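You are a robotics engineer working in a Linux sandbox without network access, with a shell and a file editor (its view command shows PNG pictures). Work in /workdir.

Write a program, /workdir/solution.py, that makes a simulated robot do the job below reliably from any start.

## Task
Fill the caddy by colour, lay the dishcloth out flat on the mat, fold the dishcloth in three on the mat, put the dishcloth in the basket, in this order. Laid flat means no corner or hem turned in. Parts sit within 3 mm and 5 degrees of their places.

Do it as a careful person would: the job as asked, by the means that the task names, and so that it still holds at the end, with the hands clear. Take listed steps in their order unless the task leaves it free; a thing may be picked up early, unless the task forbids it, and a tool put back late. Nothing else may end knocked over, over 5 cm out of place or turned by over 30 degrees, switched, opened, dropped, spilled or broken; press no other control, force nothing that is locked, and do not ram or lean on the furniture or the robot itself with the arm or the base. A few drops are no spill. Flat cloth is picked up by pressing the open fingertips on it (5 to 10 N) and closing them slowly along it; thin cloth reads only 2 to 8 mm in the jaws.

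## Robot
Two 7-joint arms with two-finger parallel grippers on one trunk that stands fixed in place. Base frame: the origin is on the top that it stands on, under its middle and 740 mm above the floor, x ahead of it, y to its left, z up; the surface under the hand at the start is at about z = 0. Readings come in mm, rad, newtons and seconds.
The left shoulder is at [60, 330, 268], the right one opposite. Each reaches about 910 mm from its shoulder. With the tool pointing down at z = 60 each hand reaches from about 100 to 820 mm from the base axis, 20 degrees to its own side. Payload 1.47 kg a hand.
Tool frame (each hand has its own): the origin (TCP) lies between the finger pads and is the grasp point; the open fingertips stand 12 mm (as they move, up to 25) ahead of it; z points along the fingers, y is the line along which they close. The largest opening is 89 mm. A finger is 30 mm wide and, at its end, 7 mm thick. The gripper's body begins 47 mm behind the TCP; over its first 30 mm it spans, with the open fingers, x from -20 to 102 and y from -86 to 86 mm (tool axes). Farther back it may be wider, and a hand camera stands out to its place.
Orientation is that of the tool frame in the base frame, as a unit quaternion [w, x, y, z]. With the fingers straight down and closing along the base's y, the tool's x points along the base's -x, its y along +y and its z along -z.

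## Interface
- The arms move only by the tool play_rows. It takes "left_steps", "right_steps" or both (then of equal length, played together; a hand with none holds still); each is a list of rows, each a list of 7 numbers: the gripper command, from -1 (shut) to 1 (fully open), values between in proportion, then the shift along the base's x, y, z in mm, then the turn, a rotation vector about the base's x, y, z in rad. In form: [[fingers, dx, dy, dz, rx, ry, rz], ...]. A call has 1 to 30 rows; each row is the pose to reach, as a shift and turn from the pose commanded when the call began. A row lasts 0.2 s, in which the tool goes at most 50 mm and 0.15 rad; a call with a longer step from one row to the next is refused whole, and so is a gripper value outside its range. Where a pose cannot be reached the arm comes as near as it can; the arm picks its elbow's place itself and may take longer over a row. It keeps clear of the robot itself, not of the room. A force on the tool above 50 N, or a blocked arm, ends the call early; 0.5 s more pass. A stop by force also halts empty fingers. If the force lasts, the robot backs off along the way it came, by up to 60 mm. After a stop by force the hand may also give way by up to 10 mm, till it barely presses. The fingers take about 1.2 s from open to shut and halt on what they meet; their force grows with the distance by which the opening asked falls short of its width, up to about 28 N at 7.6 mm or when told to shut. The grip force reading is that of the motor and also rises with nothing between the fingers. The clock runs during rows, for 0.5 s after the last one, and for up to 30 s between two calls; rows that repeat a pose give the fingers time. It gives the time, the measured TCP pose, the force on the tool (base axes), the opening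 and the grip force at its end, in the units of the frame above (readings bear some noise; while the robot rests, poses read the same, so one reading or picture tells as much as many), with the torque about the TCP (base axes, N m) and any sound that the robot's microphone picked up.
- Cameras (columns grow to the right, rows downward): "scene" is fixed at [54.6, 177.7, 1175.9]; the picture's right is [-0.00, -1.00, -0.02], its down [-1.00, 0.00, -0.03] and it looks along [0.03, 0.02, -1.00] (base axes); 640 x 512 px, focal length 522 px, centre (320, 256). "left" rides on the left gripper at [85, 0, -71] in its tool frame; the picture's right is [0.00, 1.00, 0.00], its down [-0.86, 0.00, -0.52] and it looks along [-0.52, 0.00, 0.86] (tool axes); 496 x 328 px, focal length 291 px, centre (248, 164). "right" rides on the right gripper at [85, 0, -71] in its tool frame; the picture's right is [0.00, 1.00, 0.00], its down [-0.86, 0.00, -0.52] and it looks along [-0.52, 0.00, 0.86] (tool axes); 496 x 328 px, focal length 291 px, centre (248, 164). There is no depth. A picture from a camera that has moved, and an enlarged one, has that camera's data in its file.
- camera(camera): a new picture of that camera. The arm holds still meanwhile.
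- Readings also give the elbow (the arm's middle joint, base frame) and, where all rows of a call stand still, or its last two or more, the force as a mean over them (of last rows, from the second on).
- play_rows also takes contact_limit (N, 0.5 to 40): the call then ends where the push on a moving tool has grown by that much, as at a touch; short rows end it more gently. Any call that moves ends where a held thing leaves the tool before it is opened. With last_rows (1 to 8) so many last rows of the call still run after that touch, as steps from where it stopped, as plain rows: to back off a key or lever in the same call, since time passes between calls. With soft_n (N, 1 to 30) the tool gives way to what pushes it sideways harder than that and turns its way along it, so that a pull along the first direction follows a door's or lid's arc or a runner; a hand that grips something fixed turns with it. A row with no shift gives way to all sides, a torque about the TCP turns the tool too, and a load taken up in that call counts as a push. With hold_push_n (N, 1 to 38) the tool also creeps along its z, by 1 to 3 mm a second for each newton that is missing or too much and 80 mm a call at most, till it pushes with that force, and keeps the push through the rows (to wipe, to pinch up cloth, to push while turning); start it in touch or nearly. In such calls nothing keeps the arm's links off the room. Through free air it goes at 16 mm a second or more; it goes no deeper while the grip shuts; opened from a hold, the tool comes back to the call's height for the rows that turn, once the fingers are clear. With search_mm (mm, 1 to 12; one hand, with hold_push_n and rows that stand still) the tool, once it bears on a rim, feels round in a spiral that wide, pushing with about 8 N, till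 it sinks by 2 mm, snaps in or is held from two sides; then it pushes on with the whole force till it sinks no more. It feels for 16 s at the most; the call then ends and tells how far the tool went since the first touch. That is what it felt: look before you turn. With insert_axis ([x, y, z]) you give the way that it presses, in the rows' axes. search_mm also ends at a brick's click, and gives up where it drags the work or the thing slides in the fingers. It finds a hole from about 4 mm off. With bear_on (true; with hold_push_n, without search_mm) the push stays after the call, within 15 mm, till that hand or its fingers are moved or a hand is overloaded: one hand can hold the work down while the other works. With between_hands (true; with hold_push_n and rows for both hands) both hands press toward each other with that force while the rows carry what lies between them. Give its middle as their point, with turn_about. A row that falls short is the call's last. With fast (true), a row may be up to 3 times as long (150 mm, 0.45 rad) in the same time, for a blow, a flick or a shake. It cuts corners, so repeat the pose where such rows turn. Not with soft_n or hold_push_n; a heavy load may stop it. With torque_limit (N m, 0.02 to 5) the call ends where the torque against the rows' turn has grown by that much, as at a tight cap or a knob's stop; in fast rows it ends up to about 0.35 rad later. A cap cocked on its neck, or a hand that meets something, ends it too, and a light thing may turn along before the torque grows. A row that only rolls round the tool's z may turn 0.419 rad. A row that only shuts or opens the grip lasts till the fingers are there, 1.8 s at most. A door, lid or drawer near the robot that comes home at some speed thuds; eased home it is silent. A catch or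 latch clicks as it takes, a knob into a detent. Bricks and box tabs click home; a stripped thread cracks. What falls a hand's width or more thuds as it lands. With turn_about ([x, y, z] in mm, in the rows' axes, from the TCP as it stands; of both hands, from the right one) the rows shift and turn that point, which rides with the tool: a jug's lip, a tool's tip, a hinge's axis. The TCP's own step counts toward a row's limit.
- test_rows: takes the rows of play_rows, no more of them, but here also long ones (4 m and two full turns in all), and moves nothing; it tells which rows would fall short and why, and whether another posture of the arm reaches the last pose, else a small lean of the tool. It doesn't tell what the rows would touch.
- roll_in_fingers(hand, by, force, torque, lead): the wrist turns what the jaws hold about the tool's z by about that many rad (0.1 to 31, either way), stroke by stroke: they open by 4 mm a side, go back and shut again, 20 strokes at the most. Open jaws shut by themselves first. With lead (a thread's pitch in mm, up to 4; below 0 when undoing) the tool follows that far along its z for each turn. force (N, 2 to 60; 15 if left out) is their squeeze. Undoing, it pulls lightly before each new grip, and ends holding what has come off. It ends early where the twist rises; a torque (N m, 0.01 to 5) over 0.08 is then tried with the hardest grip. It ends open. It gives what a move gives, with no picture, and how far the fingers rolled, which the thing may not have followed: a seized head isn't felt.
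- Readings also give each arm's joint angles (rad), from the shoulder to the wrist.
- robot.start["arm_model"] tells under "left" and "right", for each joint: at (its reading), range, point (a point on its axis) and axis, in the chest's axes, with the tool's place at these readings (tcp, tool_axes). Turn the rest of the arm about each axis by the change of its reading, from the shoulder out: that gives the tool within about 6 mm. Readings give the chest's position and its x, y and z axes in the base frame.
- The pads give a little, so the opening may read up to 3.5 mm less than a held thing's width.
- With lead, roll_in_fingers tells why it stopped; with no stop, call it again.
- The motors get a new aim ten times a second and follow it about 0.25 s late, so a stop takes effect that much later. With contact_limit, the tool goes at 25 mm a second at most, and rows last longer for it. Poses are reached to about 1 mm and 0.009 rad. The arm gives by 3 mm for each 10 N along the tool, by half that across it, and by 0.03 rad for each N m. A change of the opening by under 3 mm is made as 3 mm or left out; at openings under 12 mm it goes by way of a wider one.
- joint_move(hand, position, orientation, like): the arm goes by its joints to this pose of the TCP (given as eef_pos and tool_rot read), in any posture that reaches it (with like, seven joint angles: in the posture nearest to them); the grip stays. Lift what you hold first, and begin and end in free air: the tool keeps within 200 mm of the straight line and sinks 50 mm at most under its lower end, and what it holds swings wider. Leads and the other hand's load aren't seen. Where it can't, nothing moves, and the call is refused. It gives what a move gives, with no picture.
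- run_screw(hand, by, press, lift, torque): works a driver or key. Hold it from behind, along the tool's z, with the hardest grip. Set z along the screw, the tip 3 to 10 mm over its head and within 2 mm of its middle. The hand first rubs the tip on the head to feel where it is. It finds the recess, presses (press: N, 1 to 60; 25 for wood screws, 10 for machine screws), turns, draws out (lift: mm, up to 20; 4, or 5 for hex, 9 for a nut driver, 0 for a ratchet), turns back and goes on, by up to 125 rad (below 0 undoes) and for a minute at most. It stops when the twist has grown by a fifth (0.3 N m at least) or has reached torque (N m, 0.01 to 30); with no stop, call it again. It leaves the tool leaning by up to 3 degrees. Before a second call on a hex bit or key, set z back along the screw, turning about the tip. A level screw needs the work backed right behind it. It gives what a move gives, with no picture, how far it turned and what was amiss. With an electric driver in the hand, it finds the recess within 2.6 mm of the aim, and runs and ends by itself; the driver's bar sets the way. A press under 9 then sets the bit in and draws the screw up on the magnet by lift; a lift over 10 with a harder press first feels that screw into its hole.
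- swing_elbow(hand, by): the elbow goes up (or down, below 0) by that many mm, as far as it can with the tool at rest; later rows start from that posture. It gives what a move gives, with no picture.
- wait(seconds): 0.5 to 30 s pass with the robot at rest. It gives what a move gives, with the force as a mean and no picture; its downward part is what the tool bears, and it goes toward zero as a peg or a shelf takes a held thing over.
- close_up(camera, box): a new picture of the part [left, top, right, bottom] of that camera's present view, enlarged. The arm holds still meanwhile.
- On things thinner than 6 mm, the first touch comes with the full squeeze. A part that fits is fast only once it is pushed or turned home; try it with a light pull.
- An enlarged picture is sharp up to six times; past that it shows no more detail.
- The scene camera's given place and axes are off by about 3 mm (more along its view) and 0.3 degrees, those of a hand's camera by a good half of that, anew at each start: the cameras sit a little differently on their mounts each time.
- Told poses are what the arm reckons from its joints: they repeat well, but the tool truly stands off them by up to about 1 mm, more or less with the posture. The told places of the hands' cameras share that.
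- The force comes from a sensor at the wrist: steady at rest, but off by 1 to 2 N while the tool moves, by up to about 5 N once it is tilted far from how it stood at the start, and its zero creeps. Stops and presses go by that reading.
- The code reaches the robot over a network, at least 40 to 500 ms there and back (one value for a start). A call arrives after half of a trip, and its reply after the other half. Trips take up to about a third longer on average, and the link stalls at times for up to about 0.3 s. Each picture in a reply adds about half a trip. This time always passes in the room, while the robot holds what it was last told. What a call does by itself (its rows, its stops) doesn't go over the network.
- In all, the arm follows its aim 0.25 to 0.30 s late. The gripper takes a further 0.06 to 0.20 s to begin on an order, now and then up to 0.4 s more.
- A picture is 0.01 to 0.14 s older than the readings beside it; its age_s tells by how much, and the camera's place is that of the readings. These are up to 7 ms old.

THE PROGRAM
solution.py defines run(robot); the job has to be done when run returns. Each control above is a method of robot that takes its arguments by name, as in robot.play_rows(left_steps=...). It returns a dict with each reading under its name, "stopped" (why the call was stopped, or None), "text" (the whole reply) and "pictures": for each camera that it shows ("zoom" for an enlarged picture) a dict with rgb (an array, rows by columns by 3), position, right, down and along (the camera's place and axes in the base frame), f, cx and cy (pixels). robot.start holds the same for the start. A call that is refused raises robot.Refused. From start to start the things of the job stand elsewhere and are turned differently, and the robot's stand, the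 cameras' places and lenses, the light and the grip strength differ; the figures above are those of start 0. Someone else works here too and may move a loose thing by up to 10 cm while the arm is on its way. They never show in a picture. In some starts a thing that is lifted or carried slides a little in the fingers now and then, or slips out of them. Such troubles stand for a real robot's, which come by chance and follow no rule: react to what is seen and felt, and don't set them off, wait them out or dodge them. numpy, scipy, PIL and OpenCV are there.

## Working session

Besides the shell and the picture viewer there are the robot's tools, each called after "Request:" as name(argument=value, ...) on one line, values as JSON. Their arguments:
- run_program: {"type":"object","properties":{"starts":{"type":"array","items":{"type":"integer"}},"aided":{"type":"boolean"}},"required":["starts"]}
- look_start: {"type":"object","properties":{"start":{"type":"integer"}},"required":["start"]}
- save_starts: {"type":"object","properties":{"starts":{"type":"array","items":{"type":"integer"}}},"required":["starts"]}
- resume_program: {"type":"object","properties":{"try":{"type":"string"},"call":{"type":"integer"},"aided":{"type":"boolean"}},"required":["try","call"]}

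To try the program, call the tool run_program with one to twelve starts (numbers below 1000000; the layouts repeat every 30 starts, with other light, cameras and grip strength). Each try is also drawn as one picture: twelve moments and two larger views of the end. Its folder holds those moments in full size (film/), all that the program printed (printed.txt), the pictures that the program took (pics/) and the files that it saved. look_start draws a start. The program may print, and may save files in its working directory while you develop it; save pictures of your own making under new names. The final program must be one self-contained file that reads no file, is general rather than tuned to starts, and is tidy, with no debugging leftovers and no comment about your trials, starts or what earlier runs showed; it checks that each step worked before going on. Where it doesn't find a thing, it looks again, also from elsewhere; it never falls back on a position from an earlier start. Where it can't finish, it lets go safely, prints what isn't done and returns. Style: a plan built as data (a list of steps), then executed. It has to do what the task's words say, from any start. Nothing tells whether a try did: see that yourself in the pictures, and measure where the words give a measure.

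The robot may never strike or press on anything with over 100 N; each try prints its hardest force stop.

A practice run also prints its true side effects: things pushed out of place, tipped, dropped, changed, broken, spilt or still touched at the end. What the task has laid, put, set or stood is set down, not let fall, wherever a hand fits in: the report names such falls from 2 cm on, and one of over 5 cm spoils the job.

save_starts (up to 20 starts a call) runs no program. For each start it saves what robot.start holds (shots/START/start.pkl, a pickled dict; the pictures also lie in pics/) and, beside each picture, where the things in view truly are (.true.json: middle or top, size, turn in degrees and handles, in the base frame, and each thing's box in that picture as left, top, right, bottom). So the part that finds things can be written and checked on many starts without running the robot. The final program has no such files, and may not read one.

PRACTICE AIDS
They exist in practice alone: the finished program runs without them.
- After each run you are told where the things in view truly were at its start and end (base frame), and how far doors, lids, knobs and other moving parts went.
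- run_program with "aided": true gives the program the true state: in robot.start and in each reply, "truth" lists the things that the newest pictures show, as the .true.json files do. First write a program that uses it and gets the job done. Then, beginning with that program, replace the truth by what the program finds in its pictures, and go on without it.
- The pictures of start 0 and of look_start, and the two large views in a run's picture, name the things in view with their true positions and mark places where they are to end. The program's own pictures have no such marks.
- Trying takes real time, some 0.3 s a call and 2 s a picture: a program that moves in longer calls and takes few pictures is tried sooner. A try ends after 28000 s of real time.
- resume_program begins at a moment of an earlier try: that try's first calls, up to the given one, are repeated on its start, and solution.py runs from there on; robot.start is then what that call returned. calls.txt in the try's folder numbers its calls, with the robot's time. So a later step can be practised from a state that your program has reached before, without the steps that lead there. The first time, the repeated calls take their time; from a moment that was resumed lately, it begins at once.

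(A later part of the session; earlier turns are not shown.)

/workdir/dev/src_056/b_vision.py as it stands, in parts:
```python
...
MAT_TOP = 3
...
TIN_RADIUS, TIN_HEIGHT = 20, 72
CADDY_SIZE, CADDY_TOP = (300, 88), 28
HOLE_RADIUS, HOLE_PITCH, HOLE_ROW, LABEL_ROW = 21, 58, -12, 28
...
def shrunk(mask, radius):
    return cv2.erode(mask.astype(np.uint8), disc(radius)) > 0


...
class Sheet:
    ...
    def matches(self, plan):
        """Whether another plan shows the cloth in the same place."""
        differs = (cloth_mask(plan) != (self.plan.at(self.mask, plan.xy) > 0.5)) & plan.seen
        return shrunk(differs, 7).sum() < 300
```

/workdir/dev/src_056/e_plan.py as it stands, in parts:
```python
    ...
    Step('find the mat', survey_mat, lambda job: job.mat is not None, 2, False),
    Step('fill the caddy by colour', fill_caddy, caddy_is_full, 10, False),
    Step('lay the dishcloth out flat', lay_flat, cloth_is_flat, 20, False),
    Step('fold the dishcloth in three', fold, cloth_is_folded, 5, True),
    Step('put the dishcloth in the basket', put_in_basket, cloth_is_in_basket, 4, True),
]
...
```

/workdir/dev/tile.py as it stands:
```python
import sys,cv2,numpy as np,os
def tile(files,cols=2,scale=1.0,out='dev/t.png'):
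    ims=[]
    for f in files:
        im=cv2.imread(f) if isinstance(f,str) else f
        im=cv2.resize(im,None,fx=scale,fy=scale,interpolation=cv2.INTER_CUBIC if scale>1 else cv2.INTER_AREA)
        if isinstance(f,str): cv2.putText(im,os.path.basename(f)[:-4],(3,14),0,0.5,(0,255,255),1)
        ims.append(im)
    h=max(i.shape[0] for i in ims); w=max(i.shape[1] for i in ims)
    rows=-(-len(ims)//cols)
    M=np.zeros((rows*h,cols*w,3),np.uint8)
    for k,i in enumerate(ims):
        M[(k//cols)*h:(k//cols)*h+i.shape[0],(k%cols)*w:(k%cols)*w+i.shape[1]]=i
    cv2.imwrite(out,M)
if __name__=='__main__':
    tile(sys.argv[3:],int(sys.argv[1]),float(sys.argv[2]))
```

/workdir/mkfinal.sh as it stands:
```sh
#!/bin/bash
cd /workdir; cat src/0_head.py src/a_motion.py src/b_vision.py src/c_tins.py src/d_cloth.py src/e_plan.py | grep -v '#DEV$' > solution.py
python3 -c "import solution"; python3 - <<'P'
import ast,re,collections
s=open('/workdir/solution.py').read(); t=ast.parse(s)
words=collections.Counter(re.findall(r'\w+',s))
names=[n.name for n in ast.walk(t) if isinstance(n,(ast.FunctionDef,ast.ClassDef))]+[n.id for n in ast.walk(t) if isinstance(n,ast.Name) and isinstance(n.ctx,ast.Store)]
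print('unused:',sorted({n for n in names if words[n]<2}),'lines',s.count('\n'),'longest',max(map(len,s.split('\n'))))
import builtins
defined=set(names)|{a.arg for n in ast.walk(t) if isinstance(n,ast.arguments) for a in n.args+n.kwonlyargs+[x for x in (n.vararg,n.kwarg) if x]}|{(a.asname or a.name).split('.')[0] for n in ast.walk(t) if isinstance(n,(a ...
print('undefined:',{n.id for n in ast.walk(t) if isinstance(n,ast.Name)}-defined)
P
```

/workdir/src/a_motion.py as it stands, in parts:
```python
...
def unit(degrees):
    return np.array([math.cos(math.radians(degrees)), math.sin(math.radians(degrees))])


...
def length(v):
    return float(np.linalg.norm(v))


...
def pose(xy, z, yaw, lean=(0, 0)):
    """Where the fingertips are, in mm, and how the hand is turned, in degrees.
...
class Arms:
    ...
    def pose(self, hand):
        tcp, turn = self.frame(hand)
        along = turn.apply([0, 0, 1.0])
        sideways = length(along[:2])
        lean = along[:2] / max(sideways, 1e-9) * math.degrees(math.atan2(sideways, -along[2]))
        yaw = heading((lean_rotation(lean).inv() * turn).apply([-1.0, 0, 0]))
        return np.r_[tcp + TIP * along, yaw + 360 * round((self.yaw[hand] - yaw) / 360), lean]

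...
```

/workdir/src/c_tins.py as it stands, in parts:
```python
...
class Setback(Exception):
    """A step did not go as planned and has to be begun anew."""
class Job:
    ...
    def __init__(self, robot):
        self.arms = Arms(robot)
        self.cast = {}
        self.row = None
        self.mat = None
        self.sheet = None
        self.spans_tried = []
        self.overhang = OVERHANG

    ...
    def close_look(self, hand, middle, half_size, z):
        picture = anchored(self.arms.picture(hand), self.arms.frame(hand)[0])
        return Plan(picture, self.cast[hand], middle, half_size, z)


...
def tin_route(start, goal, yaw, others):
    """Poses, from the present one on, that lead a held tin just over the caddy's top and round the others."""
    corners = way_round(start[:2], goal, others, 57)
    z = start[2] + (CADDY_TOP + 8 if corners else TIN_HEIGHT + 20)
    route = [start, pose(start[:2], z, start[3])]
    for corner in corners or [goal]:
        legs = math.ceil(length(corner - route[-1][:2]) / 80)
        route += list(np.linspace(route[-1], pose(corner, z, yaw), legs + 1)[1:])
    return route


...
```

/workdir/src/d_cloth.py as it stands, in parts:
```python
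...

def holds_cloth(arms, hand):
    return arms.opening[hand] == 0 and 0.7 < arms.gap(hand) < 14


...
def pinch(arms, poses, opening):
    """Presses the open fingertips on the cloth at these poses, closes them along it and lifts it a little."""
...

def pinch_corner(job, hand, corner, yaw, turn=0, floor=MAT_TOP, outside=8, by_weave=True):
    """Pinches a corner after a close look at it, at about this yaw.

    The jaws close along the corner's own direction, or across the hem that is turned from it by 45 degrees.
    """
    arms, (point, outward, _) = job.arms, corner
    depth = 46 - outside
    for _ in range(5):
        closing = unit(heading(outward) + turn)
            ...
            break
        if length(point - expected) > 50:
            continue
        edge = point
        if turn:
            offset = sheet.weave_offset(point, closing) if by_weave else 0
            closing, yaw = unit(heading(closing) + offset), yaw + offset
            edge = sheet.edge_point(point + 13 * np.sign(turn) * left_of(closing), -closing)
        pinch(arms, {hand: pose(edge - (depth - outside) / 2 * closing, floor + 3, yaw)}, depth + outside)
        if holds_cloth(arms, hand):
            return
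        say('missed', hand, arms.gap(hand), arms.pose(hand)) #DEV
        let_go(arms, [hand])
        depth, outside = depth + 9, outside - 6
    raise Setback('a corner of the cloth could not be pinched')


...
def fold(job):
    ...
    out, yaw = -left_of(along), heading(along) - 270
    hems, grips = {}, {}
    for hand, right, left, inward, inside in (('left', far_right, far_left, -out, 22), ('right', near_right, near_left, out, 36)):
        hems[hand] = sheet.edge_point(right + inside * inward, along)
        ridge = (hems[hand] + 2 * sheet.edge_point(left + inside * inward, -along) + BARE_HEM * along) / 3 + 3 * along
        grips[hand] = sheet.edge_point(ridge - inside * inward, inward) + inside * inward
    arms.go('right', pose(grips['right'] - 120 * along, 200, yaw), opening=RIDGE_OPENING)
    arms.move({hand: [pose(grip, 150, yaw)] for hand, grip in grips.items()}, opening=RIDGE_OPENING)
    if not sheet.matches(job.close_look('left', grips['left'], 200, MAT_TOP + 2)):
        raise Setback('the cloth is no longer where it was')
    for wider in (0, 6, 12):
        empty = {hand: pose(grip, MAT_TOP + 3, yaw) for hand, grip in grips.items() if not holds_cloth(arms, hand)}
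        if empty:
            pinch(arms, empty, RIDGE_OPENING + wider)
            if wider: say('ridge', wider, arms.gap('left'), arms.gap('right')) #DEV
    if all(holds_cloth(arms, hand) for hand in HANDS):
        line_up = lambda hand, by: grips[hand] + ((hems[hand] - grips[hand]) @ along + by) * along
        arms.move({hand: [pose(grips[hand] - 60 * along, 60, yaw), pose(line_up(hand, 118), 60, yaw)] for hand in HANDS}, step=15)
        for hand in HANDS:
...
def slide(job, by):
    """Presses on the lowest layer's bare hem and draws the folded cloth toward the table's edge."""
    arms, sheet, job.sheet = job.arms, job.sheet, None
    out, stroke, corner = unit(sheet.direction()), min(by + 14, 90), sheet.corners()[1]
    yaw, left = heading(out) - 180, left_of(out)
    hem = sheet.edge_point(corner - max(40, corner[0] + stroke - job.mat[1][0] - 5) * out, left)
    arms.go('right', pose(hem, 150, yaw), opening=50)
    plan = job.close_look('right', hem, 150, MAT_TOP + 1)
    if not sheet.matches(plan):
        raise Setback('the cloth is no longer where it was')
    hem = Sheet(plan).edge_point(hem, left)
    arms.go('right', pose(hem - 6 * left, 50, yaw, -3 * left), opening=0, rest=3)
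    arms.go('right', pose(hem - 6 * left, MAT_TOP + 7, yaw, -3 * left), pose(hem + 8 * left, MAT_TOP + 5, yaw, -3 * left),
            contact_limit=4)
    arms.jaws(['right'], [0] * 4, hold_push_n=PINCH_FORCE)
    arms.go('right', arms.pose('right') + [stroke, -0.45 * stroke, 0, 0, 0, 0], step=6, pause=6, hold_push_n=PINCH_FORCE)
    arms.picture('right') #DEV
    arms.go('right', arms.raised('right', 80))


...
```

View /workdir/dev/t.png

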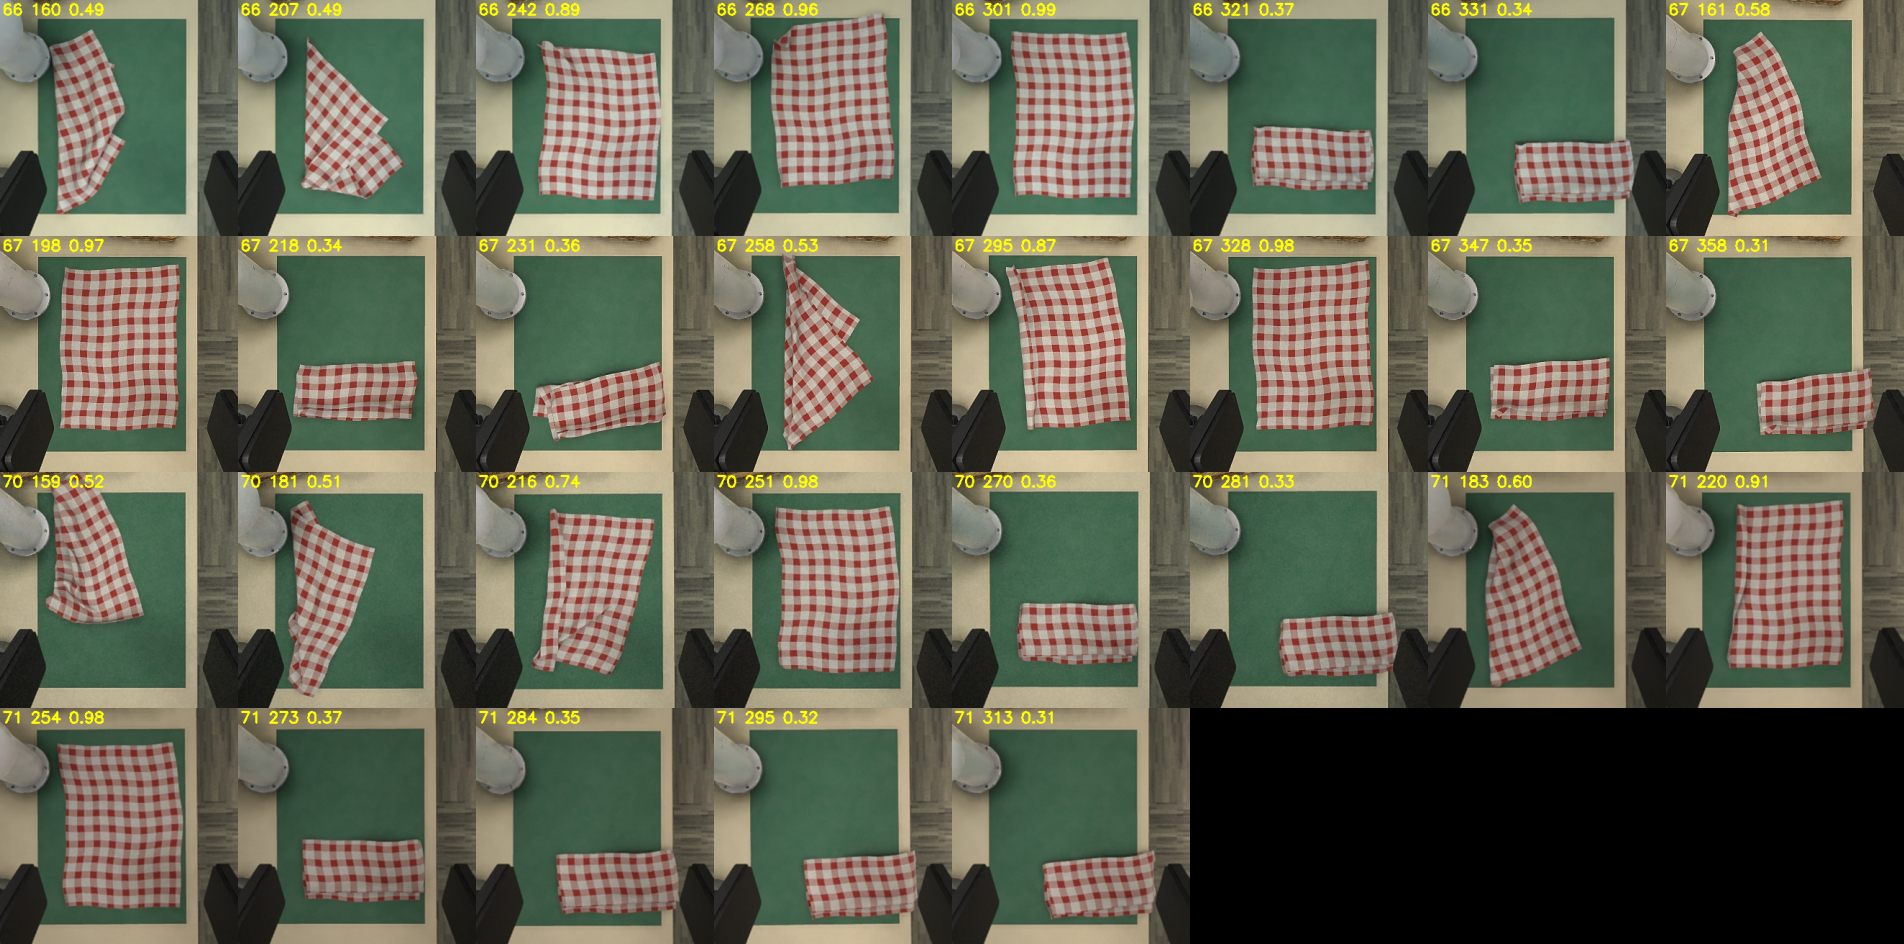

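```bash
cd /workdir; grep -v 's play_rows$\|s camera$' runs/059_start70/calls.txt | cut -c1-250; sed -n '122,165p' runs/059_start70/calls.txt | tr '\n' ';'; python3 dev/tile.py 3 1 runs/059_start70/pics/{146_left,184_right}.png runs/059_start67/pics/{220_right,349_right}.png runs/059_start71/pics/{301_left,306_right}.png
```

```text
146 317.3 s joint_move
251 600.1 s joint_move
259 623.3 s joint_move
122 243.5 s play_rows;123 245.3 s play_rows;124 251.4 s play_rows;125 254.0 s play_rows;126 255.5 s play_rows;127 259.6 s play_rows;128 264.4 s play_rows;129 264.8 s camera;130 269.8 s play_rows;131 275.1 s play_rows;132 275.6 s camera;133 281.1 s play_rows;134 281.5 s camera;135 284.0 s play_rows;136 284.4 s camera;137 286.2 s play_rows;138 289.1 s play_rows;139 290.9 s play_rows;140 299.9 s play_rows;141 301.6 s play_rows;142 305.4 s play_rows;143 307.8 s play_rows;144 310.0 s play_rows;145 314.1 s play_rows;146 317.3 s joint_move;147 322.1 s play_rows;148 322.5 s camera;149 325.5 s play_rows;150 326.0 s camera;151 328.6 s play_rows;152 331.4 s play_rows;153 333.2 s play_rows;154 337.2 s play_rows;155 339.2 s play_rows;156 344.4 s play_rows;157 344.8 s camera;158 346.6 s play_rows;159 349.5 s play_rows;160 351.2 s play_rows;161 356.3 s play_rows;162 358.1 s play_rows;163 359.6 s play_rows;164 363.6 s play_rows;165 366.4 s play_rows;
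```

View /workdir/dev/t.png

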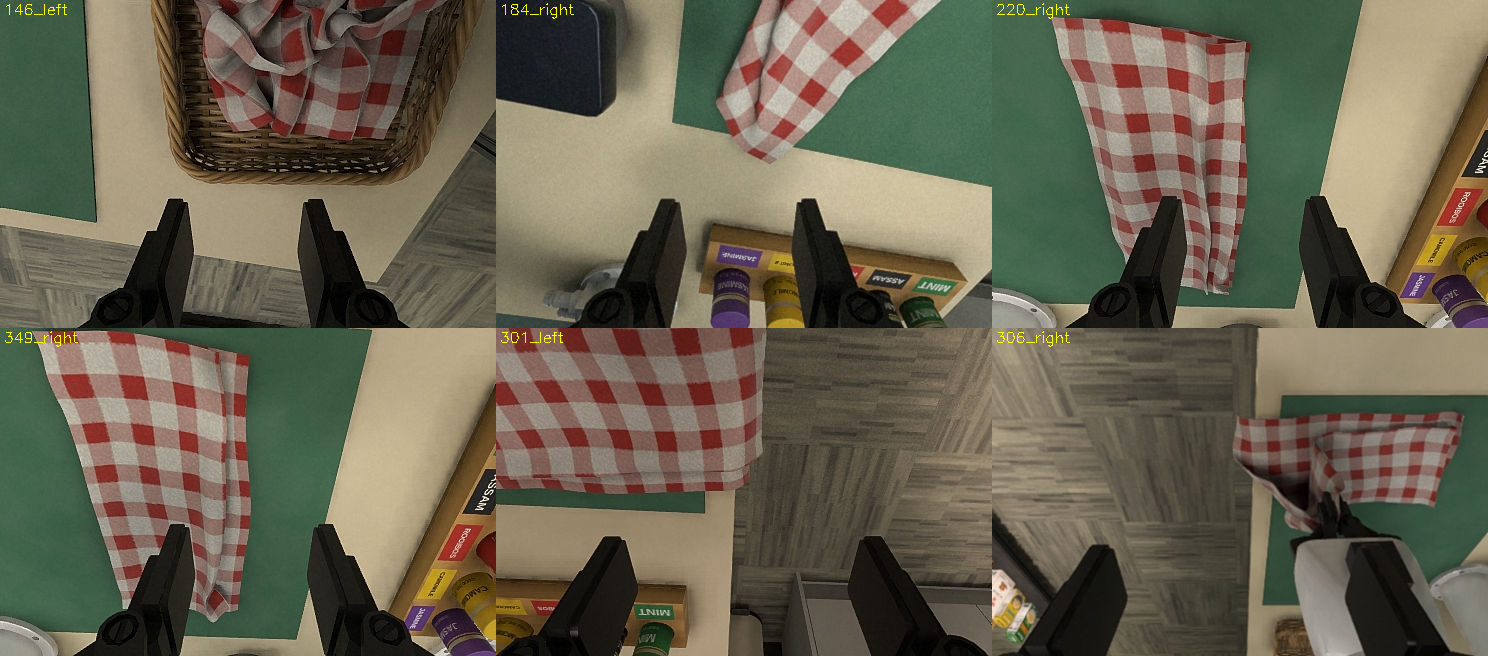

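```bash
cd /workdir; cp solution.py dev/final_059.py; python3 - <<'E'
def sub(f,a,b,n=1):
    s=open(f).read(); assert s.count(a)==n,(f,a,s.count(a)); open(f,'w').write(s.replace(a,b))
A,B,C,D,P='src/a_motion.py','src/b_vision.py','src/c_tins.py','src/d_cloth.py','src/e_plan.py'
sub(B,'''        """Whether another plan shows the cloth in the same place."""''','''        """Whether another plan shows the cloth in the same place; a raised hem seems shifted from close by."""''')
sub(B,"shrunk(differs, 7).sum() < 300","shrunk(differs, 10).sum() < 300")
sub(C,"        self.spans_tried = []\n","        self.doubted = False\n        self.spans_tried = []\n")
sub(D,'''def holds_cloth(arms, hand):''','''def check_unmoved(job, sheet, plan):
    """Calls for a new survey if a close look belies the last one, unless that one was called for in this way."""
    job.doubted = not job.doubted and not sheet.matches(plan)
    if job.doubted:
        raise Setback('the cloth is no longer where it was')


def holds_cloth(arms, hand):''')
sub(D,'''    if not sheet.matches(job.close_look('left', grips['left'], 200, MAT_TOP + 2)):
        raise Setback('the cloth is no longer where it was')
''','''    check_unmoved(job, sheet, job.close_look('left', grips['left'], 200, MAT_TOP + 2))
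''')
sub(D,'''    if not sheet.matches(plan):
        raise Setback('the cloth is no longer where it was')
''','''    check_unmoved(job, sheet, plan)
''',2)
sub(D,'''def pinch_corner(job,''','''def clear_of_mat_edge(job, middle, to_finger):
    """The middle of a pinch, drawn inward until the outer finger does not have to climb on to the mat."""
    on_mat = lambda point, margin: (abs(point - job.mat.mean(0)) < np.ptp(job.mat, axis=0) / 2 + margin).all()
    while on_mat(middle, 8) and not on_mat(middle + to_finger, 2):
        middle = middle - to_finger / 10
    return middle


def pinch_corner(job,''')
sub(D,'''        pinch(arms, {hand: pose(edge - (depth - outside) / 2 * closing, floor + 3, yaw)}, depth + outside)
''','''        middle = clear_of_mat_edge(job, edge - (depth - outside) / 2 * closing, (depth + outside) / 2 * closing)
        pinch(arms, {hand: pose(middle, floor + 3, yaw)}, depth + outside)
''')
sub(C,'''    """Poses, from the present one on, that lead a held tin just over the caddy's top and round the others."""
''','''    """Poses, from the present one on, that lead a held tin just over the caddy's top and round the others.

    One of them lies where the tin first overlaps the caddy, so that a tin that has slid down cannot push it far.
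    """
    to_overlap = lambda p: (p[:2] - goal) @ unit(yaw - 90) - (CADDY_SIZE[1] / 2 - HOLE_ROW + TIN_RADIUS - 7)
''')
sub(C,'''        legs = math.ceil(length(corner - route[-1][:2]) / 80)
        route += list(np.linspace(route[-1], pose(corner, z, yaw), legs + 1)[1:])
''','''        here, there = route[-1], pose(corner, z, yaw)
        before, past = to_overlap(here), -to_overlap(there)
        for stop in [here + (there - here) * before / (before + past), there] if min(before, past) > 5 else [there]:
            route += list(np.linspace(route[-1], stop, math.ceil(length((stop - route[-1])[:2]) / 80) + 1)[1:])
''')
sub(P,"cloth_is_folded, 5, True","cloth_is_folded, 6, True")
sub(P,"cloth_is_in_basket, 4, True","cloth_is_in_basket, 7, True")
sub(P,"caddy_is_full, 10, False","caddy_is_full, 14, False")
E
./mkfinal.sh; python3 - <<'E'
from solution import *
np.set_printoptions(precision=0,suppress=True)
for s,g,o in (((431,-125),(353,-237),[(222,-125),(179,-237),(237,-237),(295,-237)]),((88,-123),(295,-237),[(222,-125),(179,-237),(237,-237),(431,-125)]),((222,-125),(411,-237),[(353,-237),(179,-237),(237,-237),(295,-237)]),((290,-114),(179,-237),[(222,-125),(355,-127)])):
    print([r[:3] for r in tin_route(pose(s,27,-180),np.array(g,float),-180,o)])
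class J: mat=np.array([[93,-66],[466,426.]])
print(clear_of_mat_edge(J,np.array([147,-62.]),23*unit(-100)),clear_of_mat_edge(J,np.array([447,0.]),23*unit(0)),clear_of_mat_edge(J,np.array([147,-62.]),23*unit(-10)),clear_of_mat_edge(J,np.array([300,-72.]),23*unit(0)))
E
```

```text
unused: [] lines 1269 longest 134
undefined: set()
[array([ 431., -125.,   27.]), array([ 431., -125.,   63.]), array([ 401., -168.,   63.]), array([ 377., -202.,   63.]), array([ 353., -237.,   63.])]
[array([  88., -123.,   27.]), array([  88., -123.,   63.]), array([155., -91.,  63.]), array([222., -59.,  63.]), array([268., -79.,  63.]), array([ 288., -125.,   63.]), array([ 290., -168.,   63.]), array([ 295., -237.,   63.])]
[array([ 222., -125.,   27.]), array([ 222., -125.,   63.]), array([ 280., -146.,   63.]), array([ 338., -168.,   63.]), array([ 399., -191.,   63.]), array([ 419., -237.,   63.]), array([ 411., -237.,   63.])]
[array([ 290., -114.,   27.]), array([ 290., -114.,   63.]), array([ 268., -171.,   63.]), array([ 224., -204.,   63.]), array([ 179., -237.,   63.])]
[150. -44.] [445.   0.] [147. -62.] [ 84. -72.]
```

```bash
cd /workdir; python3 - <<'E'
def sub(f,a,b,n=1):
    s=open(f).read(); assert s.count(a)==n,(f,a,s.count(a)); open(f,'w').write(s.replace(a,b))
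sub('src/d_cloth.py','''    while on_mat(middle, 8) and not on_mat(middle + to_finger, 2):
        middle = middle - to_finger / 10
    return middle
''','''    drawn = [middle - share * to_finger for share in np.linspace(0, 1.2, 13) if on_mat(middle, 8)]
    return next((point for point in drawn if on_mat(point + to_finger, 2)), middle)
''')
E
./mkfinal.sh; python3 - <<'E'
from solution import *
np.set_printoptions(precision=0,suppress=True)
class J: mat=np.array([[93,-66],[466,426.]])
print([clear_of_mat_edge(J,np.array(m,float),23*unit(a)) for m,a in (((147,-62),-100),((447,0),0),((147,-62),-10),((300,-72),0),((300,560),0),((300,100),30))])
E
```

```text
unused: [] lines 1268 longest 134
undefined: set()
[array([150., -44.]), array([445.,   0.]), array([147., -62.]), array([300., -72.]), array([300., 560.]), array([300., 100.])]
```

Request:
run_program(starts=[72,73,74,75,76,77,78,79,80,81,82,83], aided=false)

```text
start 72: the program ran to its end; ended at 527 s after 277 calls; force stops 0; side effects: none; picture: runs/060_start72/film.png
truly, at the start (base frame, mm): mint tin middle [222.0, -116.0, 36.0], turned 128.0 degrees; assam tin middle [433.0, -128.0, 36.0], turned 52.0 degrees; rooibos tin middle [121.0, -127.0, 36.0], turned 158.0 degrees; camomile tin middle [363.0, -128.0, 36.0], turned 76.0 degrees; jasmine tin middle [288.0, -135.0, 36.0], turned 96.0 degrees; dishcloth middle [200.0, 603.0, 23.0], its own corners [[88.0, 502.0, 9.0], [325.0, 574.0, 13.0], [310.0, 706.0, 9.0], [65.0, 649.0, 9.0]], 32% lying open; mat top [280.0, 180.0, 3.0], turned 90.0 degrees; cloth basket top [173.0, 601.0, 8.0], turned 100.0 degrees; basket middle [173.0, 601.0, 21.0], turned 100.0 degrees; tea caddy middle [295.0, -225.0, 14.0], turned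 90.0 degrees
truly, at the end (base frame, mm): mint tin middle [412.0, -236.0, 42.0], turned 128.0 degrees; assam tin middle [354.0, -236.0, 42.0], turned 52.0 degrees; rooibos tin middle [296.0, -236.0, 42.0], turned 156.0 degrees; camomile tin middle [238.0, -236.0, 42.0], turned 76.0 degrees; jasmine tin middle [180.0, -236.0, 42.0], turned 97.0 degrees; dishcloth middle [167.0, 592.0, 14.0], its own corners [[7.0, 625.0, 13.0], [42.0, 507.0, 9.0], [316.0, 549.0, 13.0], [274.0, 694.0, 9.0]], 35% lying open; mat top [280.0, 180.0, 3.0], turned 90.0 degrees; cloth basket top [174.0, 595.0, 8.0], turned 101.0 degrees; tea caddy middle [295.0, -225.0, 14.0], turned 90.0 degrees; basket middle [174.0, 595.0, 21.0], turned 101.0 degrees
Done: find the mat
Setback: a tin slid in the fingers
Done: fill the caddy by colour
Done: lay the dishcloth out flat
Done: fold the dishcloth in three
Done: put the dishcloth in the basket

start 73: the program ran to its end; ended at 410 s after 220 calls; force stops 0; side effects: none; picture: runs/060_start73/film.png
truly, at the start (base frame, mm): mint tin middle [225.0, -127.0, 36.0], turned 132.0 degrees; assam tin middle [434.0, -132.0, 36.0], turned 54.0 degrees; rooibos tin middle [117.0, -133.0, 36.0], turned 137.0 degrees; camomile tin middle [364.0, -119.0, 36.0], turned 71.0 degrees; jasmine tin middle [293.0, -125.0, 36.0], turned 100.0 degrees; dishcloth middle [293.0, 566.0, 23.0], its own corners [[159.0, 499.0, 9.0], [407.0, 504.0, 13.0], [428.0, 636.0, 9.0], [176.0, 646.0, 9.0]], 31% lying open; cloth basket top [267.0, 571.0, 8.0], turned 84.0 degrees; basket middle [267.0, 571.0, 21.0], turned 84.0 degrees; tea caddy middle [295.0, -225.0, 14.0], turned 90.0 degrees
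truly, at the end (base frame, mm): dishcloth middle [264.0, 564.0, 12.0], its own corners [[422.0, 617.0, 18.0], [398.0, 489.0, 10.0], [107.0, 511.0, 14.0], [139.0, 618.0, 18.0]], 36% lying open; mat top [280.0, 180.0, 3.0], turned 90.0 degrees; cloth basket top [267.0, 570.0, 8.0], turned 85.0 degrees; tea caddy middle [295.0, -225.0, 14.0], turned 90.0 degrees; basket middle [267.0, 570.0, 21.0], turned 85.0 degrees
Done: find the mat
Done: fill the caddy by colour
Done: lay the dishcloth out flat
Done: fold the dishcloth in three
Done: put the dishcloth in the basket

start 74: the program ran to its end; ended at 441 s after 215 calls; force stops 0; side effects: none; picture: runs/060_start74/film.png
truly, at the start (base frame, mm): mint tin middle [222.0, -125.0, 36.0], turned 125.0 degrees; assam tin middle [446.0, -120.0, 36.0], turned 46.0 degrees; rooibos tin middle [125.0, -138.0, 36.0], turned 153.0 degrees; camomile tin middle [359.0, -140.0, 36.0], turned 70.0 degrees; jasmine tin middle [295.0, -125.0, 36.0], turned 101.0 degrees; dishcloth middle [201.0, 572.0, 23.0], its own corners [[64.0, 510.0, 9.0], [312.0, 506.0, 13.0], [338.0, 637.0, 9.0], [87.0, 657.0, 9.0]], 32% lying open; mat top [280.0, 180.0, 3.0], turned 90.0 degrees; basket middle [175.0, 578.0, 21.0], turned 82.0 degrees; tea caddy middle [295.0, -225.0, 14.0], turned 90.0 degrees
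truly, at the end (base frame, mm): mint tin middle [411.0, -238.0, 42.0], turned 126.0 degrees; assam tin middle [353.0, -237.0, 42.0], turned 46.0 degrees; rooibos tin middle [295.0, -237.0, 42.0], turned 154.0 degrees; camomile tin middle [236.0, -237.0, 42.0], turned 70.0 degrees; jasmine tin middle [178.0, -237.0, 42.0], turned 100.0 degrees; dishcloth middle [178.0, 573.0, 13.0], its own corners [[336.0, 631.0, 9.0], [306.0, 549.0, 9.0], [30.0, 527.0, 9.0], [51.0, 647.0, 27.0]], 33% lying open; mat top [280.0, 180.0, 3.0], turned 90.0 degrees; cloth basket top [175.0, 578.0, 8.0], turned 82.0 degrees; tea caddy middle [295.0, -225.0, 14.0], turned 90.0 degrees; basket middle [175.0, 578.0, 21.0], turned 82.0 degrees
Done: find the mat
Done: fill the caddy by colour
Done: lay the dishcloth out flat
Done: fold the dishcloth in three
Done: put the dishcloth in the basket

start 75: the program ran to its end; ended at 472 s after 233 calls; force stops 0; side effects: none; picture: runs/060_start75/film.png
truly, at the start (base frame, mm): mint tin middle [222.0, -125.0, 36.0], turned 125.0 degrees; assam tin middle [442.0, -123.0, 36.0], turned 57.0 degrees; rooibos tin middle [141.0, -135.0, 36.0], turned 147.0 degrees; camomile tin middle [363.0, -129.0, 36.0], turned 77.0 degrees; jasmine tin middle [295.0, -139.0, 36.0], turned 104.0 degrees; dishcloth middle [208.0, 574.0, 23.0], its own corners [[88.0, 483.0, 9.0], [331.0, 534.0, 13.0], [327.0, 667.0, 9.0], [77.0, 631.0, 9.0]], 32% lying open; mat top [280.0, 180.0, 3.0], turned 90.0 degrees; cloth basket top [181.0, 574.0, 8.0], turned 95.0 degrees; basket middle [181.0, 574.0, 21.0], turned 95.0 degrees; tea caddy middle [295.0, -225.0, 14.0], turned 90.0 degrees
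truly, at the end (base frame, mm): mint tin middle [411.0, -236.0, 42.0], turned 125.0 degrees; assam tin middle [353.0, -237.0, 42.0], turned 58.0 degrees; rooibos tin middle [296.0, -236.0, 42.0], turned 150.0 degrees; camomile tin middle [237.0, -237.0, 42.0], turned 79.0 degrees; jasmine tin middle [179.0, -237.0, 42.0], turned 104.0 degrees; dishcloth middle [189.0, 560.0, 13.0], its own corners [[329.0, 643.0, 24.0], [344.0, 513.0, 9.0], [69.0, 467.0, 24.0], [51.0, 591.0, 33.0]], 37% lying open; mat top [280.0, 180.0, 3.0], turned 90.0 degrees; cloth basket top [183.0, 559.0, 8.0], turned 97.0 degrees; tea caddy middle [295.0, -225.0, 14.0], turned 90.0 degrees; basket middle [183.0, 559.0, 21.0], turned 97.0 degrees
Done: find the mat
Done: fill the caddy by colour
Done: lay the dishcloth out flat
Done: fold the dishcloth in three
Done: put the dishcloth in the basket

start 76: the program ran to its end; ended at 458 s after 244 calls; force stops 0; side effects: none; picture: runs/060_start76/film.png
truly, at the start (base frame, mm): mint tin middle [222.0, -125.0, 36.0], turned 125.0 degrees; assam tin middle [446.0, -128.0, 36.0], turned 49.0 degrees; rooibos tin middle [132.0, -139.0, 36.0], turned 163.0 degrees; camomile tin middle [369.0, -137.0, 36.0], turned 77.0 degrees; jasmine tin middle [294.0, -133.0, 36.0], turned 73.0 degrees; dishcloth middle [242.0, 603.0, 23.0], its own corners [[132.0, 500.0, 9.0], [368.0, 575.0, 13.0], [351.0, 708.0, 9.0], [106.0, 647.0, 9.0]], 32% lying open; mat top [280.0, 180.0, 3.0], turned 90.0 degrees; cloth basket top [215.0, 600.0, 8.0], turned 101.0 degrees; basket middle [215.0, 600.0, 21.0], turned 101.0 degrees; tea caddy middle [295.0, -225.0, 14.0], turned 90.0 degrees
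truly, at the end (base frame, mm): mint tin middle [411.0, -237.0, 42.0], turned 126.0 degrees; assam tin middle [353.0, -237.0, 42.0], turned 50.0 degrees; rooibos tin middle [295.0, -237.0, 42.0], turned 165.0 degrees; camomile tin middle [238.0, -237.0, 42.0], turned 78.0 degrees; jasmine tin middle [178.0, -236.0, 42.0], turned 79.0 degrees; dishcloth middle [214.0, 596.0, 13.0], its own corners [[356.0, 697.0, 9.0], [366.0, 565.0, 10.0], [85.0, 486.0, 17.0], [80.0, 630.0, 40.0]], 37% lying open; mat top [280.0, 180.0, 3.0], turned 90.0 degrees; cloth basket top [215.0, 600.0, 8.0], turned 101.0 degrees; tea caddy middle [295.0, -225.0, 14.0], turned 90.0 degrees; basket middle [215.0, 600.0, 21.0], turned 101.0 degrees
Done: find the mat
Setback: a tin slid in the fingers
Done: fill the caddy by colour
Done: lay the dishcloth out flat
Done: fold the dishcloth in three
Done: put the dishcloth in the basket

start 77: the program ran to its end; ended at 512 s after 253 calls; force stops 0; side effects: none; picture: runs/060_start77/film.png
truly, at the start (base frame, mm): mint tin middle [223.0, -127.0, 36.0], turned 136.0 degrees; assam tin middle [439.0, -125.0, 36.0], turned 48.0 degrees; rooibos tin middle [127.0, -134.0, 36.0], turned 152.0 degrees; camomile tin middle [363.0, -122.0, 36.0], turned 68.0 degrees; jasmine tin middle [296.0, -131.0, 36.0], turned 100.0 degrees; dishcloth middle [311.0, 600.0, 23.0], its own corners [[181.0, 525.0, 9.0], [428.0, 546.0, 13.0], [441.0, 679.0, 9.0], [189.0, 673.0, 9.0]], 32% lying open; mat top [280.0, 180.0, 3.0], turned 90.0 degrees; cloth basket top [285.0, 604.0, 8.0], turned 88.0 degrees; basket middle [285.0, 604.0, 21.0], turned 88.0 degrees; tea caddy middle [295.0, -225.0, 14.0], turned 90.0 degrees
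truly, at the end (base frame, mm): mint tin middle [411.0, -237.0, 42.0], turned 136.0 degrees; assam tin middle [353.0, -236.0, 42.0], turned 48.0 degrees; rooibos tin middle [295.0, -237.0, 42.0], turned 153.0 degrees; camomile tin middle [238.0, -237.0, 42.0], turned 69.0 degrees; jasmine tin middle [179.0, -237.0, 42.0], turned 101.0 degrees; dishcloth middle [283.0, 603.0, 15.0], its own corners [[139.0, 672.0, 10.0], [152.0, 542.0, 9.0], [425.0, 533.0, 9.0], [412.0, 675.0, 9.0]], 35% lying open; mat top [280.0, 180.0, 3.0], turned 90.0 degrees; cloth basket top [285.0, 603.0, 8.0], turned 88.0 degrees; tea caddy middle [295.0, -225.0, 14.0], turned 90.0 degrees; basket middle [285.0, 603.0, 21.0], turned 88.0 degrees
Done: find the mat
Done: fill the caddy by colour
Done: lay the dishcloth out flat
Done: fold the dishcloth in three
Done: put the dishcloth in the basket

start 78: the program ran to its end; ended at 515 s after 223 calls; force stops 0; side effects: none; picture: runs/060_start78/film.png
truly, at the start (base frame, mm): mint tin middle [222.0, -127.0, 36.0], turned 122.0 degrees; assam tin middle [447.0, -129.0, 36.0], turned 49.0 degrees; rooibos tin middle [122.0, -130.0, 36.0], turned 164.0 degrees; camomile tin middle [367.0, -133.0, 36.0], turned 73.0 degrees; jasmine tin middle [300.0, -124.0, 36.0], turned 96.0 degrees; dishcloth middle [274.0, 580.0, 23.0], its own corners [[144.0, 505.0, 9.0], [392.0, 526.0, 13.0], [404.0, 659.0, 9.0], [152.0, 653.0, 9.0]], 32% lying open; mat top [280.0, 180.0, 3.0], turned 90.0 degrees; cloth basket top [248.0, 584.0, 8.0], turned 88.0 degrees; basket middle [248.0, 584.0, 21.0], turned 88.0 degrees; tea caddy middle [295.0, -225.0, 14.0], turned 90.0 degrees
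truly, at the end (base frame, mm): mint tin middle [411.0, -238.0, 42.0], turned 123.0 degrees; assam tin middle [352.0, -237.0, 42.0], turned 49.0 degrees; rooibos tin middle [296.0, -238.0, 42.0], turned 164.0 degrees; camomile tin middle [237.0, -237.0, 42.0], turned 74.0 degrees; jasmine tin middle [180.0, -238.0, 42.0], turned 97.0 degrees; dishcloth middle [259.0, 584.0, 13.0], its own corners [[401.0, 643.0, 25.0], [406.0, 524.0, 9.0], [117.0, 510.0, 16.0], [127.0, 639.0, 32.0]], 36% lying open; mat top [280.0, 180.0, 3.0], turned 90.0 degrees; cloth basket top [248.0, 583.0, 8.0], turned 88.0 degrees; tea caddy middle [295.0, -225.0, 14.0], turned 90.0 degrees; basket middle [248.0, 583.0, 21.0], turned 88.0 degrees
Done: find the mat
Done: fill the caddy by colour
Done: lay the dishcloth out flat
Done: fold the dishcloth in three
Done: put the dishcloth in the basket

start 79: the program ran to its end; ended at 433 s after 224 calls; force stops 0; side effects: none; picture: runs/060_start79/film.png
truly, at the start (base frame, mm): mint tin middle [222.0, -125.0, 36.0], turned 125.0 degrees; assam tin middle [438.0, -137.0, 36.0], turned 52.0 degrees; rooibos tin middle [124.0, -126.0, 36.0], turned 127.0 degrees; camomile tin middle [366.0, -114.0, 36.0], turned 73.0 degrees; jasmine tin middle [301.0, -135.0, 36.0], turned 87.0 degrees; dishcloth middle [213.0, 562.0, 23.0], its own corners [[92.0, 472.0, 9.0], [336.0, 520.0, 13.0], [333.0, 654.0, 9.0], [83.0, 620.0, 9.0]], 33% lying open; mat top [280.0, 180.0, 3.0], turned 90.0 degrees; cloth basket top [186.0, 562.0, 8.0], turned 94.0 degrees; basket middle [186.0, 562.0, 21.0], turned 94.0 degrees; tea caddy middle [295.0, -225.0, 14.0], turned 90.0 degrees
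truly, at the end (base frame, mm): mint tin middle [411.0, -237.0, 42.0], turned 125.0 degrees; assam tin middle [353.0, -236.0, 42.0], turned 52.0 degrees; rooibos tin middle [296.0, -236.0, 42.0], turned 127.0 degrees; camomile tin middle [236.0, -236.0, 42.0], turned 74.0 degrees; jasmine tin middle [179.0, -237.0, 42.0], turned 87.0 degrees; dishcloth middle [188.0, 562.0, 13.0], its own corners [[335.0, 636.0, 9.0], [335.0, 508.0, 9.0], [47.0, 481.0, 12.0], [65.0, 618.0, 34.0]], 36% lying open; mat top [280.0, 180.0, 3.0], turned 90.0 degrees; cloth basket top [186.0, 562.0, 8.0], turned 94.0 degrees; tea caddy middle [295.0, -225.0, 14.0], turned 90.0 degrees; basket middle [186.0, 562.0, 21.0], turned 94.0 degrees
Done: find the mat
Done: fill the caddy by colour
Done: lay the dishcloth out flat
Done: fold the dishcloth in three
Done: put the dishcloth in the basket

start 80: the program ran to its end; ended at 446 s after 238 calls; force stops 0; side effects: none; picture: runs/060_start80/film.png
truly, at the start (base frame, mm): mint tin middle [222.0, -133.0, 36.0], turned 127.0 degrees; assam tin middle [435.0, -125.0, 36.0], turned 50.0 degrees; rooibos tin middle [90.0, -127.0, 36.0], turned 176.0 degrees; camomile tin middle [363.0, -133.0, 36.0], turned 86.0 degrees; jasmine tin middle [294.0, -112.0, 36.0], turned 103.0 degrees; dishcloth middle [264.0, 590.0, 23.0], its own corners [[157.0, 485.0, 9.0], [391.0, 566.0, 13.0], [371.0, 698.0, 9.0], [128.0, 630.0, 9.0]], 32% lying open; mat top [280.0, 180.0, 3.0], turned 90.0 degrees; basket middle [238.0, 587.0, 21.0], turned 102.0 degrees; tea caddy middle [295.0, -225.0, 14.0], turned 90.0 degrees
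truly, at the end (base frame, mm): mint tin middle [411.0, -237.0, 42.0], turned 128.0 degrees; assam tin middle [353.0, -237.0, 42.0], turned 50.0 degrees; rooibos tin middle [295.0, -237.0, 42.0], turned -170.0 degrees; camomile tin middle [237.0, -238.0, 42.0], turned 86.0 degrees; jasmine tin middle [180.0, -237.0, 42.0], turned 104.0 degrees; dishcloth middle [241.0, 579.0, 12.0], its own corners [[374.0, 691.0, 9.0], [392.0, 549.0, 9.0], [112.0, 475.0, 19.0], [96.0, 610.0, 27.0]], 37% lying open; mat top [280.0, 180.0, 3.0], turned 90.0 degrees; cloth basket top [238.0, 587.0, 8.0], turned 102.0 degrees; tea caddy middle [295.0, -225.0, 14.0], turned 90.0 degrees; basket middle [238.0, 587.0, 21.0], turned 102.0 degrees
Done: find the mat
Setback: a tin is no longer where it was
Done: fill the caddy by colour
Done: lay the dishcloth out flat
Done: fold the dishcloth in three
Done: put the dishcloth in the basket

start 81: the program ran to its end; ended at 415 s after 215 calls; force stops 0; side effects: none; picture: runs/060_start81/film.png
truly, at the start (base frame, mm): mint tin middle [222.0, -125.0, 36.0], turned 125.0 degrees; assam tin middle [441.0, -137.0, 36.0], turned 47.0 degrees; rooibos tin middle [99.0, -139.0, 36.0], turned 134.0 degrees; camomile tin middle [354.0, -128.0, 36.0], turned 89.0 degrees; jasmine tin middle [286.0, -118.0, 36.0], turned 93.0 degrees; dishcloth middle [260.0, 591.0, 23.0], its own corners [[126.0, 523.0, 9.0], [374.0, 529.0, 13.0], [395.0, 661.0, 9.0], [143.0, 671.0, 9.0]], 32% lying open; mat top [280.0, 180.0, 3.0], turned 90.0 degrees; cloth basket top [234.0, 596.0, 8.0], turned 85.0 degrees; basket middle [234.0, 596.0, 21.0], turned 85.0 degrees; tea caddy middle [295.0, -225.0, 14.0], turned 90.0 degrees
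truly, at the end (base frame, mm): mint tin middle [411.0, -237.0, 42.0], turned 125.0 degrees; assam tin middle [352.0, -237.0, 42.0], turned 47.0 degrees; rooibos tin middle [296.0, -237.0, 42.0], turned 135.0 degrees; camomile tin middle [237.0, -237.0, 42.0], turned 89.0 degrees; jasmine tin middle [180.0, -237.0, 42.0], turned 93.0 degrees; dishcloth middle [223.0, 594.0, 14.0], its own corners [[387.0, 649.0, 14.0], [359.0, 519.0, 9.0], [66.0, 529.0, 13.0], [102.0, 671.0, 36.0]], 37% lying open; mat top [280.0, 180.0, 3.0], turned 90.0 degrees; cloth basket top [234.0, 596.0, 8.0], turned 85.0 degrees; tea caddy middle [295.0, -225.0, 14.0], turned 90.0 degrees; basket middle [234.0, 596.0, 21.0], turned 85.0 degrees
Done: find the mat
Done: fill the caddy by colour
Done: lay the dishcloth out flat
Done: fold the dishcloth in three
Done: put the dishcloth in the basket

start 82: the program ran to its end; ended at 575 s after 286 calls; force stops 0; side effects: none; picture: runs/060_start82/film.png
truly, at the start (base frame, mm): mint tin middle [222.0, -125.0, 36.0], turned 125.0 degrees; assam tin middle [449.0, -129.0, 36.0], turned 51.0 degrees; rooibos tin middle [121.0, -127.0, 36.0], turned 143.0 degrees; camomile tin middle [360.0, -139.0, 36.0], turned 87.0 degrees; jasmine tin middle [291.0, -117.0, 36.0], turned 96.0 degrees; dishcloth middle [188.0, 595.0, 23.0], its own corners [[55.0, 526.0, 9.0], [303.0, 535.0, 13.0], [322.0, 667.0, 9.0], [70.0, 674.0, 9.0]], 32% lying open; cloth basket top [162.0, 600.0, 8.0], turned 85.0 degrees; basket middle [162.0, 600.0, 21.0], turned 85.0 degrees; tea caddy middle [295.0, -225.0, 14.0], turned 90.0 degrees
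truly, at the end (base frame, mm): mint tin middle [411.0, -237.0, 42.0], turned 125.0 degrees; assam tin middle [353.0, -237.0, 42.0], turned 50.0 degrees; rooibos tin middle [294.0, -237.0, 42.0], turned 143.0 degrees; camomile tin middle [236.0, -237.0, 42.0], turned 87.0 degrees; jasmine tin middle [179.0, -237.0, 42.0], turned 97.0 degrees; dishcloth middle [152.0, 596.0, 12.0], its own corners [[300.0, 671.0, 25.0], [261.0, 548.0, 9.0], [-3.0, 542.0, 11.0], [19.0, 664.0, 24.0]], 36% lying open; mat top [280.0, 180.0, 3.0], turned 90.0 degrees; cloth basket top [162.0, 600.0, 8.0], turned 85.0 degrees; tea caddy middle [295.0, -225.0, 14.0], turned 90.0 degrees; basket middle [162.0, 600.0, 21.0], turned 85.0 degrees
Done: find the mat
Done: fill the caddy by colour
Done: lay the dishcloth out flat
Done: fold the dishcloth in three
Done: put the dishcloth in the basket

start 83: the program ran to its end; ended at 434 s after 238 calls; force stops 0; side effects: none; picture: runs/060_start83/film.png
truly, at the start (base frame, mm): mint tin middle [223.0, -122.0, 36.0], turned 137.0 degrees; assam tin middle [440.0, -132.0, 36.0], turned 51.0 degrees; rooibos tin middle [118.0, -115.0, 36.0], turned 151.0 degrees; camomile tin middle [364.0, -138.0, 36.0], turned 97.0 degrees; jasmine tin middle [293.0, -125.0, 36.0], turned 100.0 degrees; dishcloth middle [318.0, 592.0, 23.0], its own corners [[192.0, 509.0, 9.0], [438.0, 544.0, 13.0], [443.0, 677.0, 9.0], [192.0, 658.0, 9.0]], 32% lying open; mat top [280.0, 180.0, 3.0], turned 90.0 degrees; cloth basket top [291.0, 594.0, 8.0], turned 91.0 degrees; basket middle [291.0, 594.0, 21.0], turned 91.0 degrees; tea caddy middle [295.0, -225.0, 14.0], turned 90.0 degrees
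truly, at the end (base frame, mm): mint tin middle [411.0, -238.0, 42.0], turned 137.0 degrees; assam tin middle [354.0, -237.0, 42.0], turned 52.0 degrees; rooibos tin middle [295.0, -238.0, 42.0], turned 151.0 degrees; camomile tin middle [236.0, -237.0, 42.0], turned 98.0 degrees; jasmine tin middle [178.0, -237.0, 42.0], turned 99.0 degrees; dishcloth middle [287.0, 593.0, 12.0], its own corners [[435.0, 667.0, 10.0], [437.0, 537.0, 9.0], [154.0, 518.0, 22.0], [156.0, 654.0, 29.0]], 36% lying open; mat top [280.0, 180.0, 3.0], turned 90.0 degrees; cloth basket top [291.0, 593.0, 8.0], turned 91.0 degrees; tea caddy middle [295.0, -225.0, 14.0], turned 90.0 degrees; basket middle [291.0, 593.0, 21.0], turned 91.0 degrees
Done: find the mat
Setback: a tin slid in the fingers
Done: fill the caddy by colour
Done: lay the dishcloth out flat
Done: fold the dishcloth in three
Done: put the dishcloth in the basket
```

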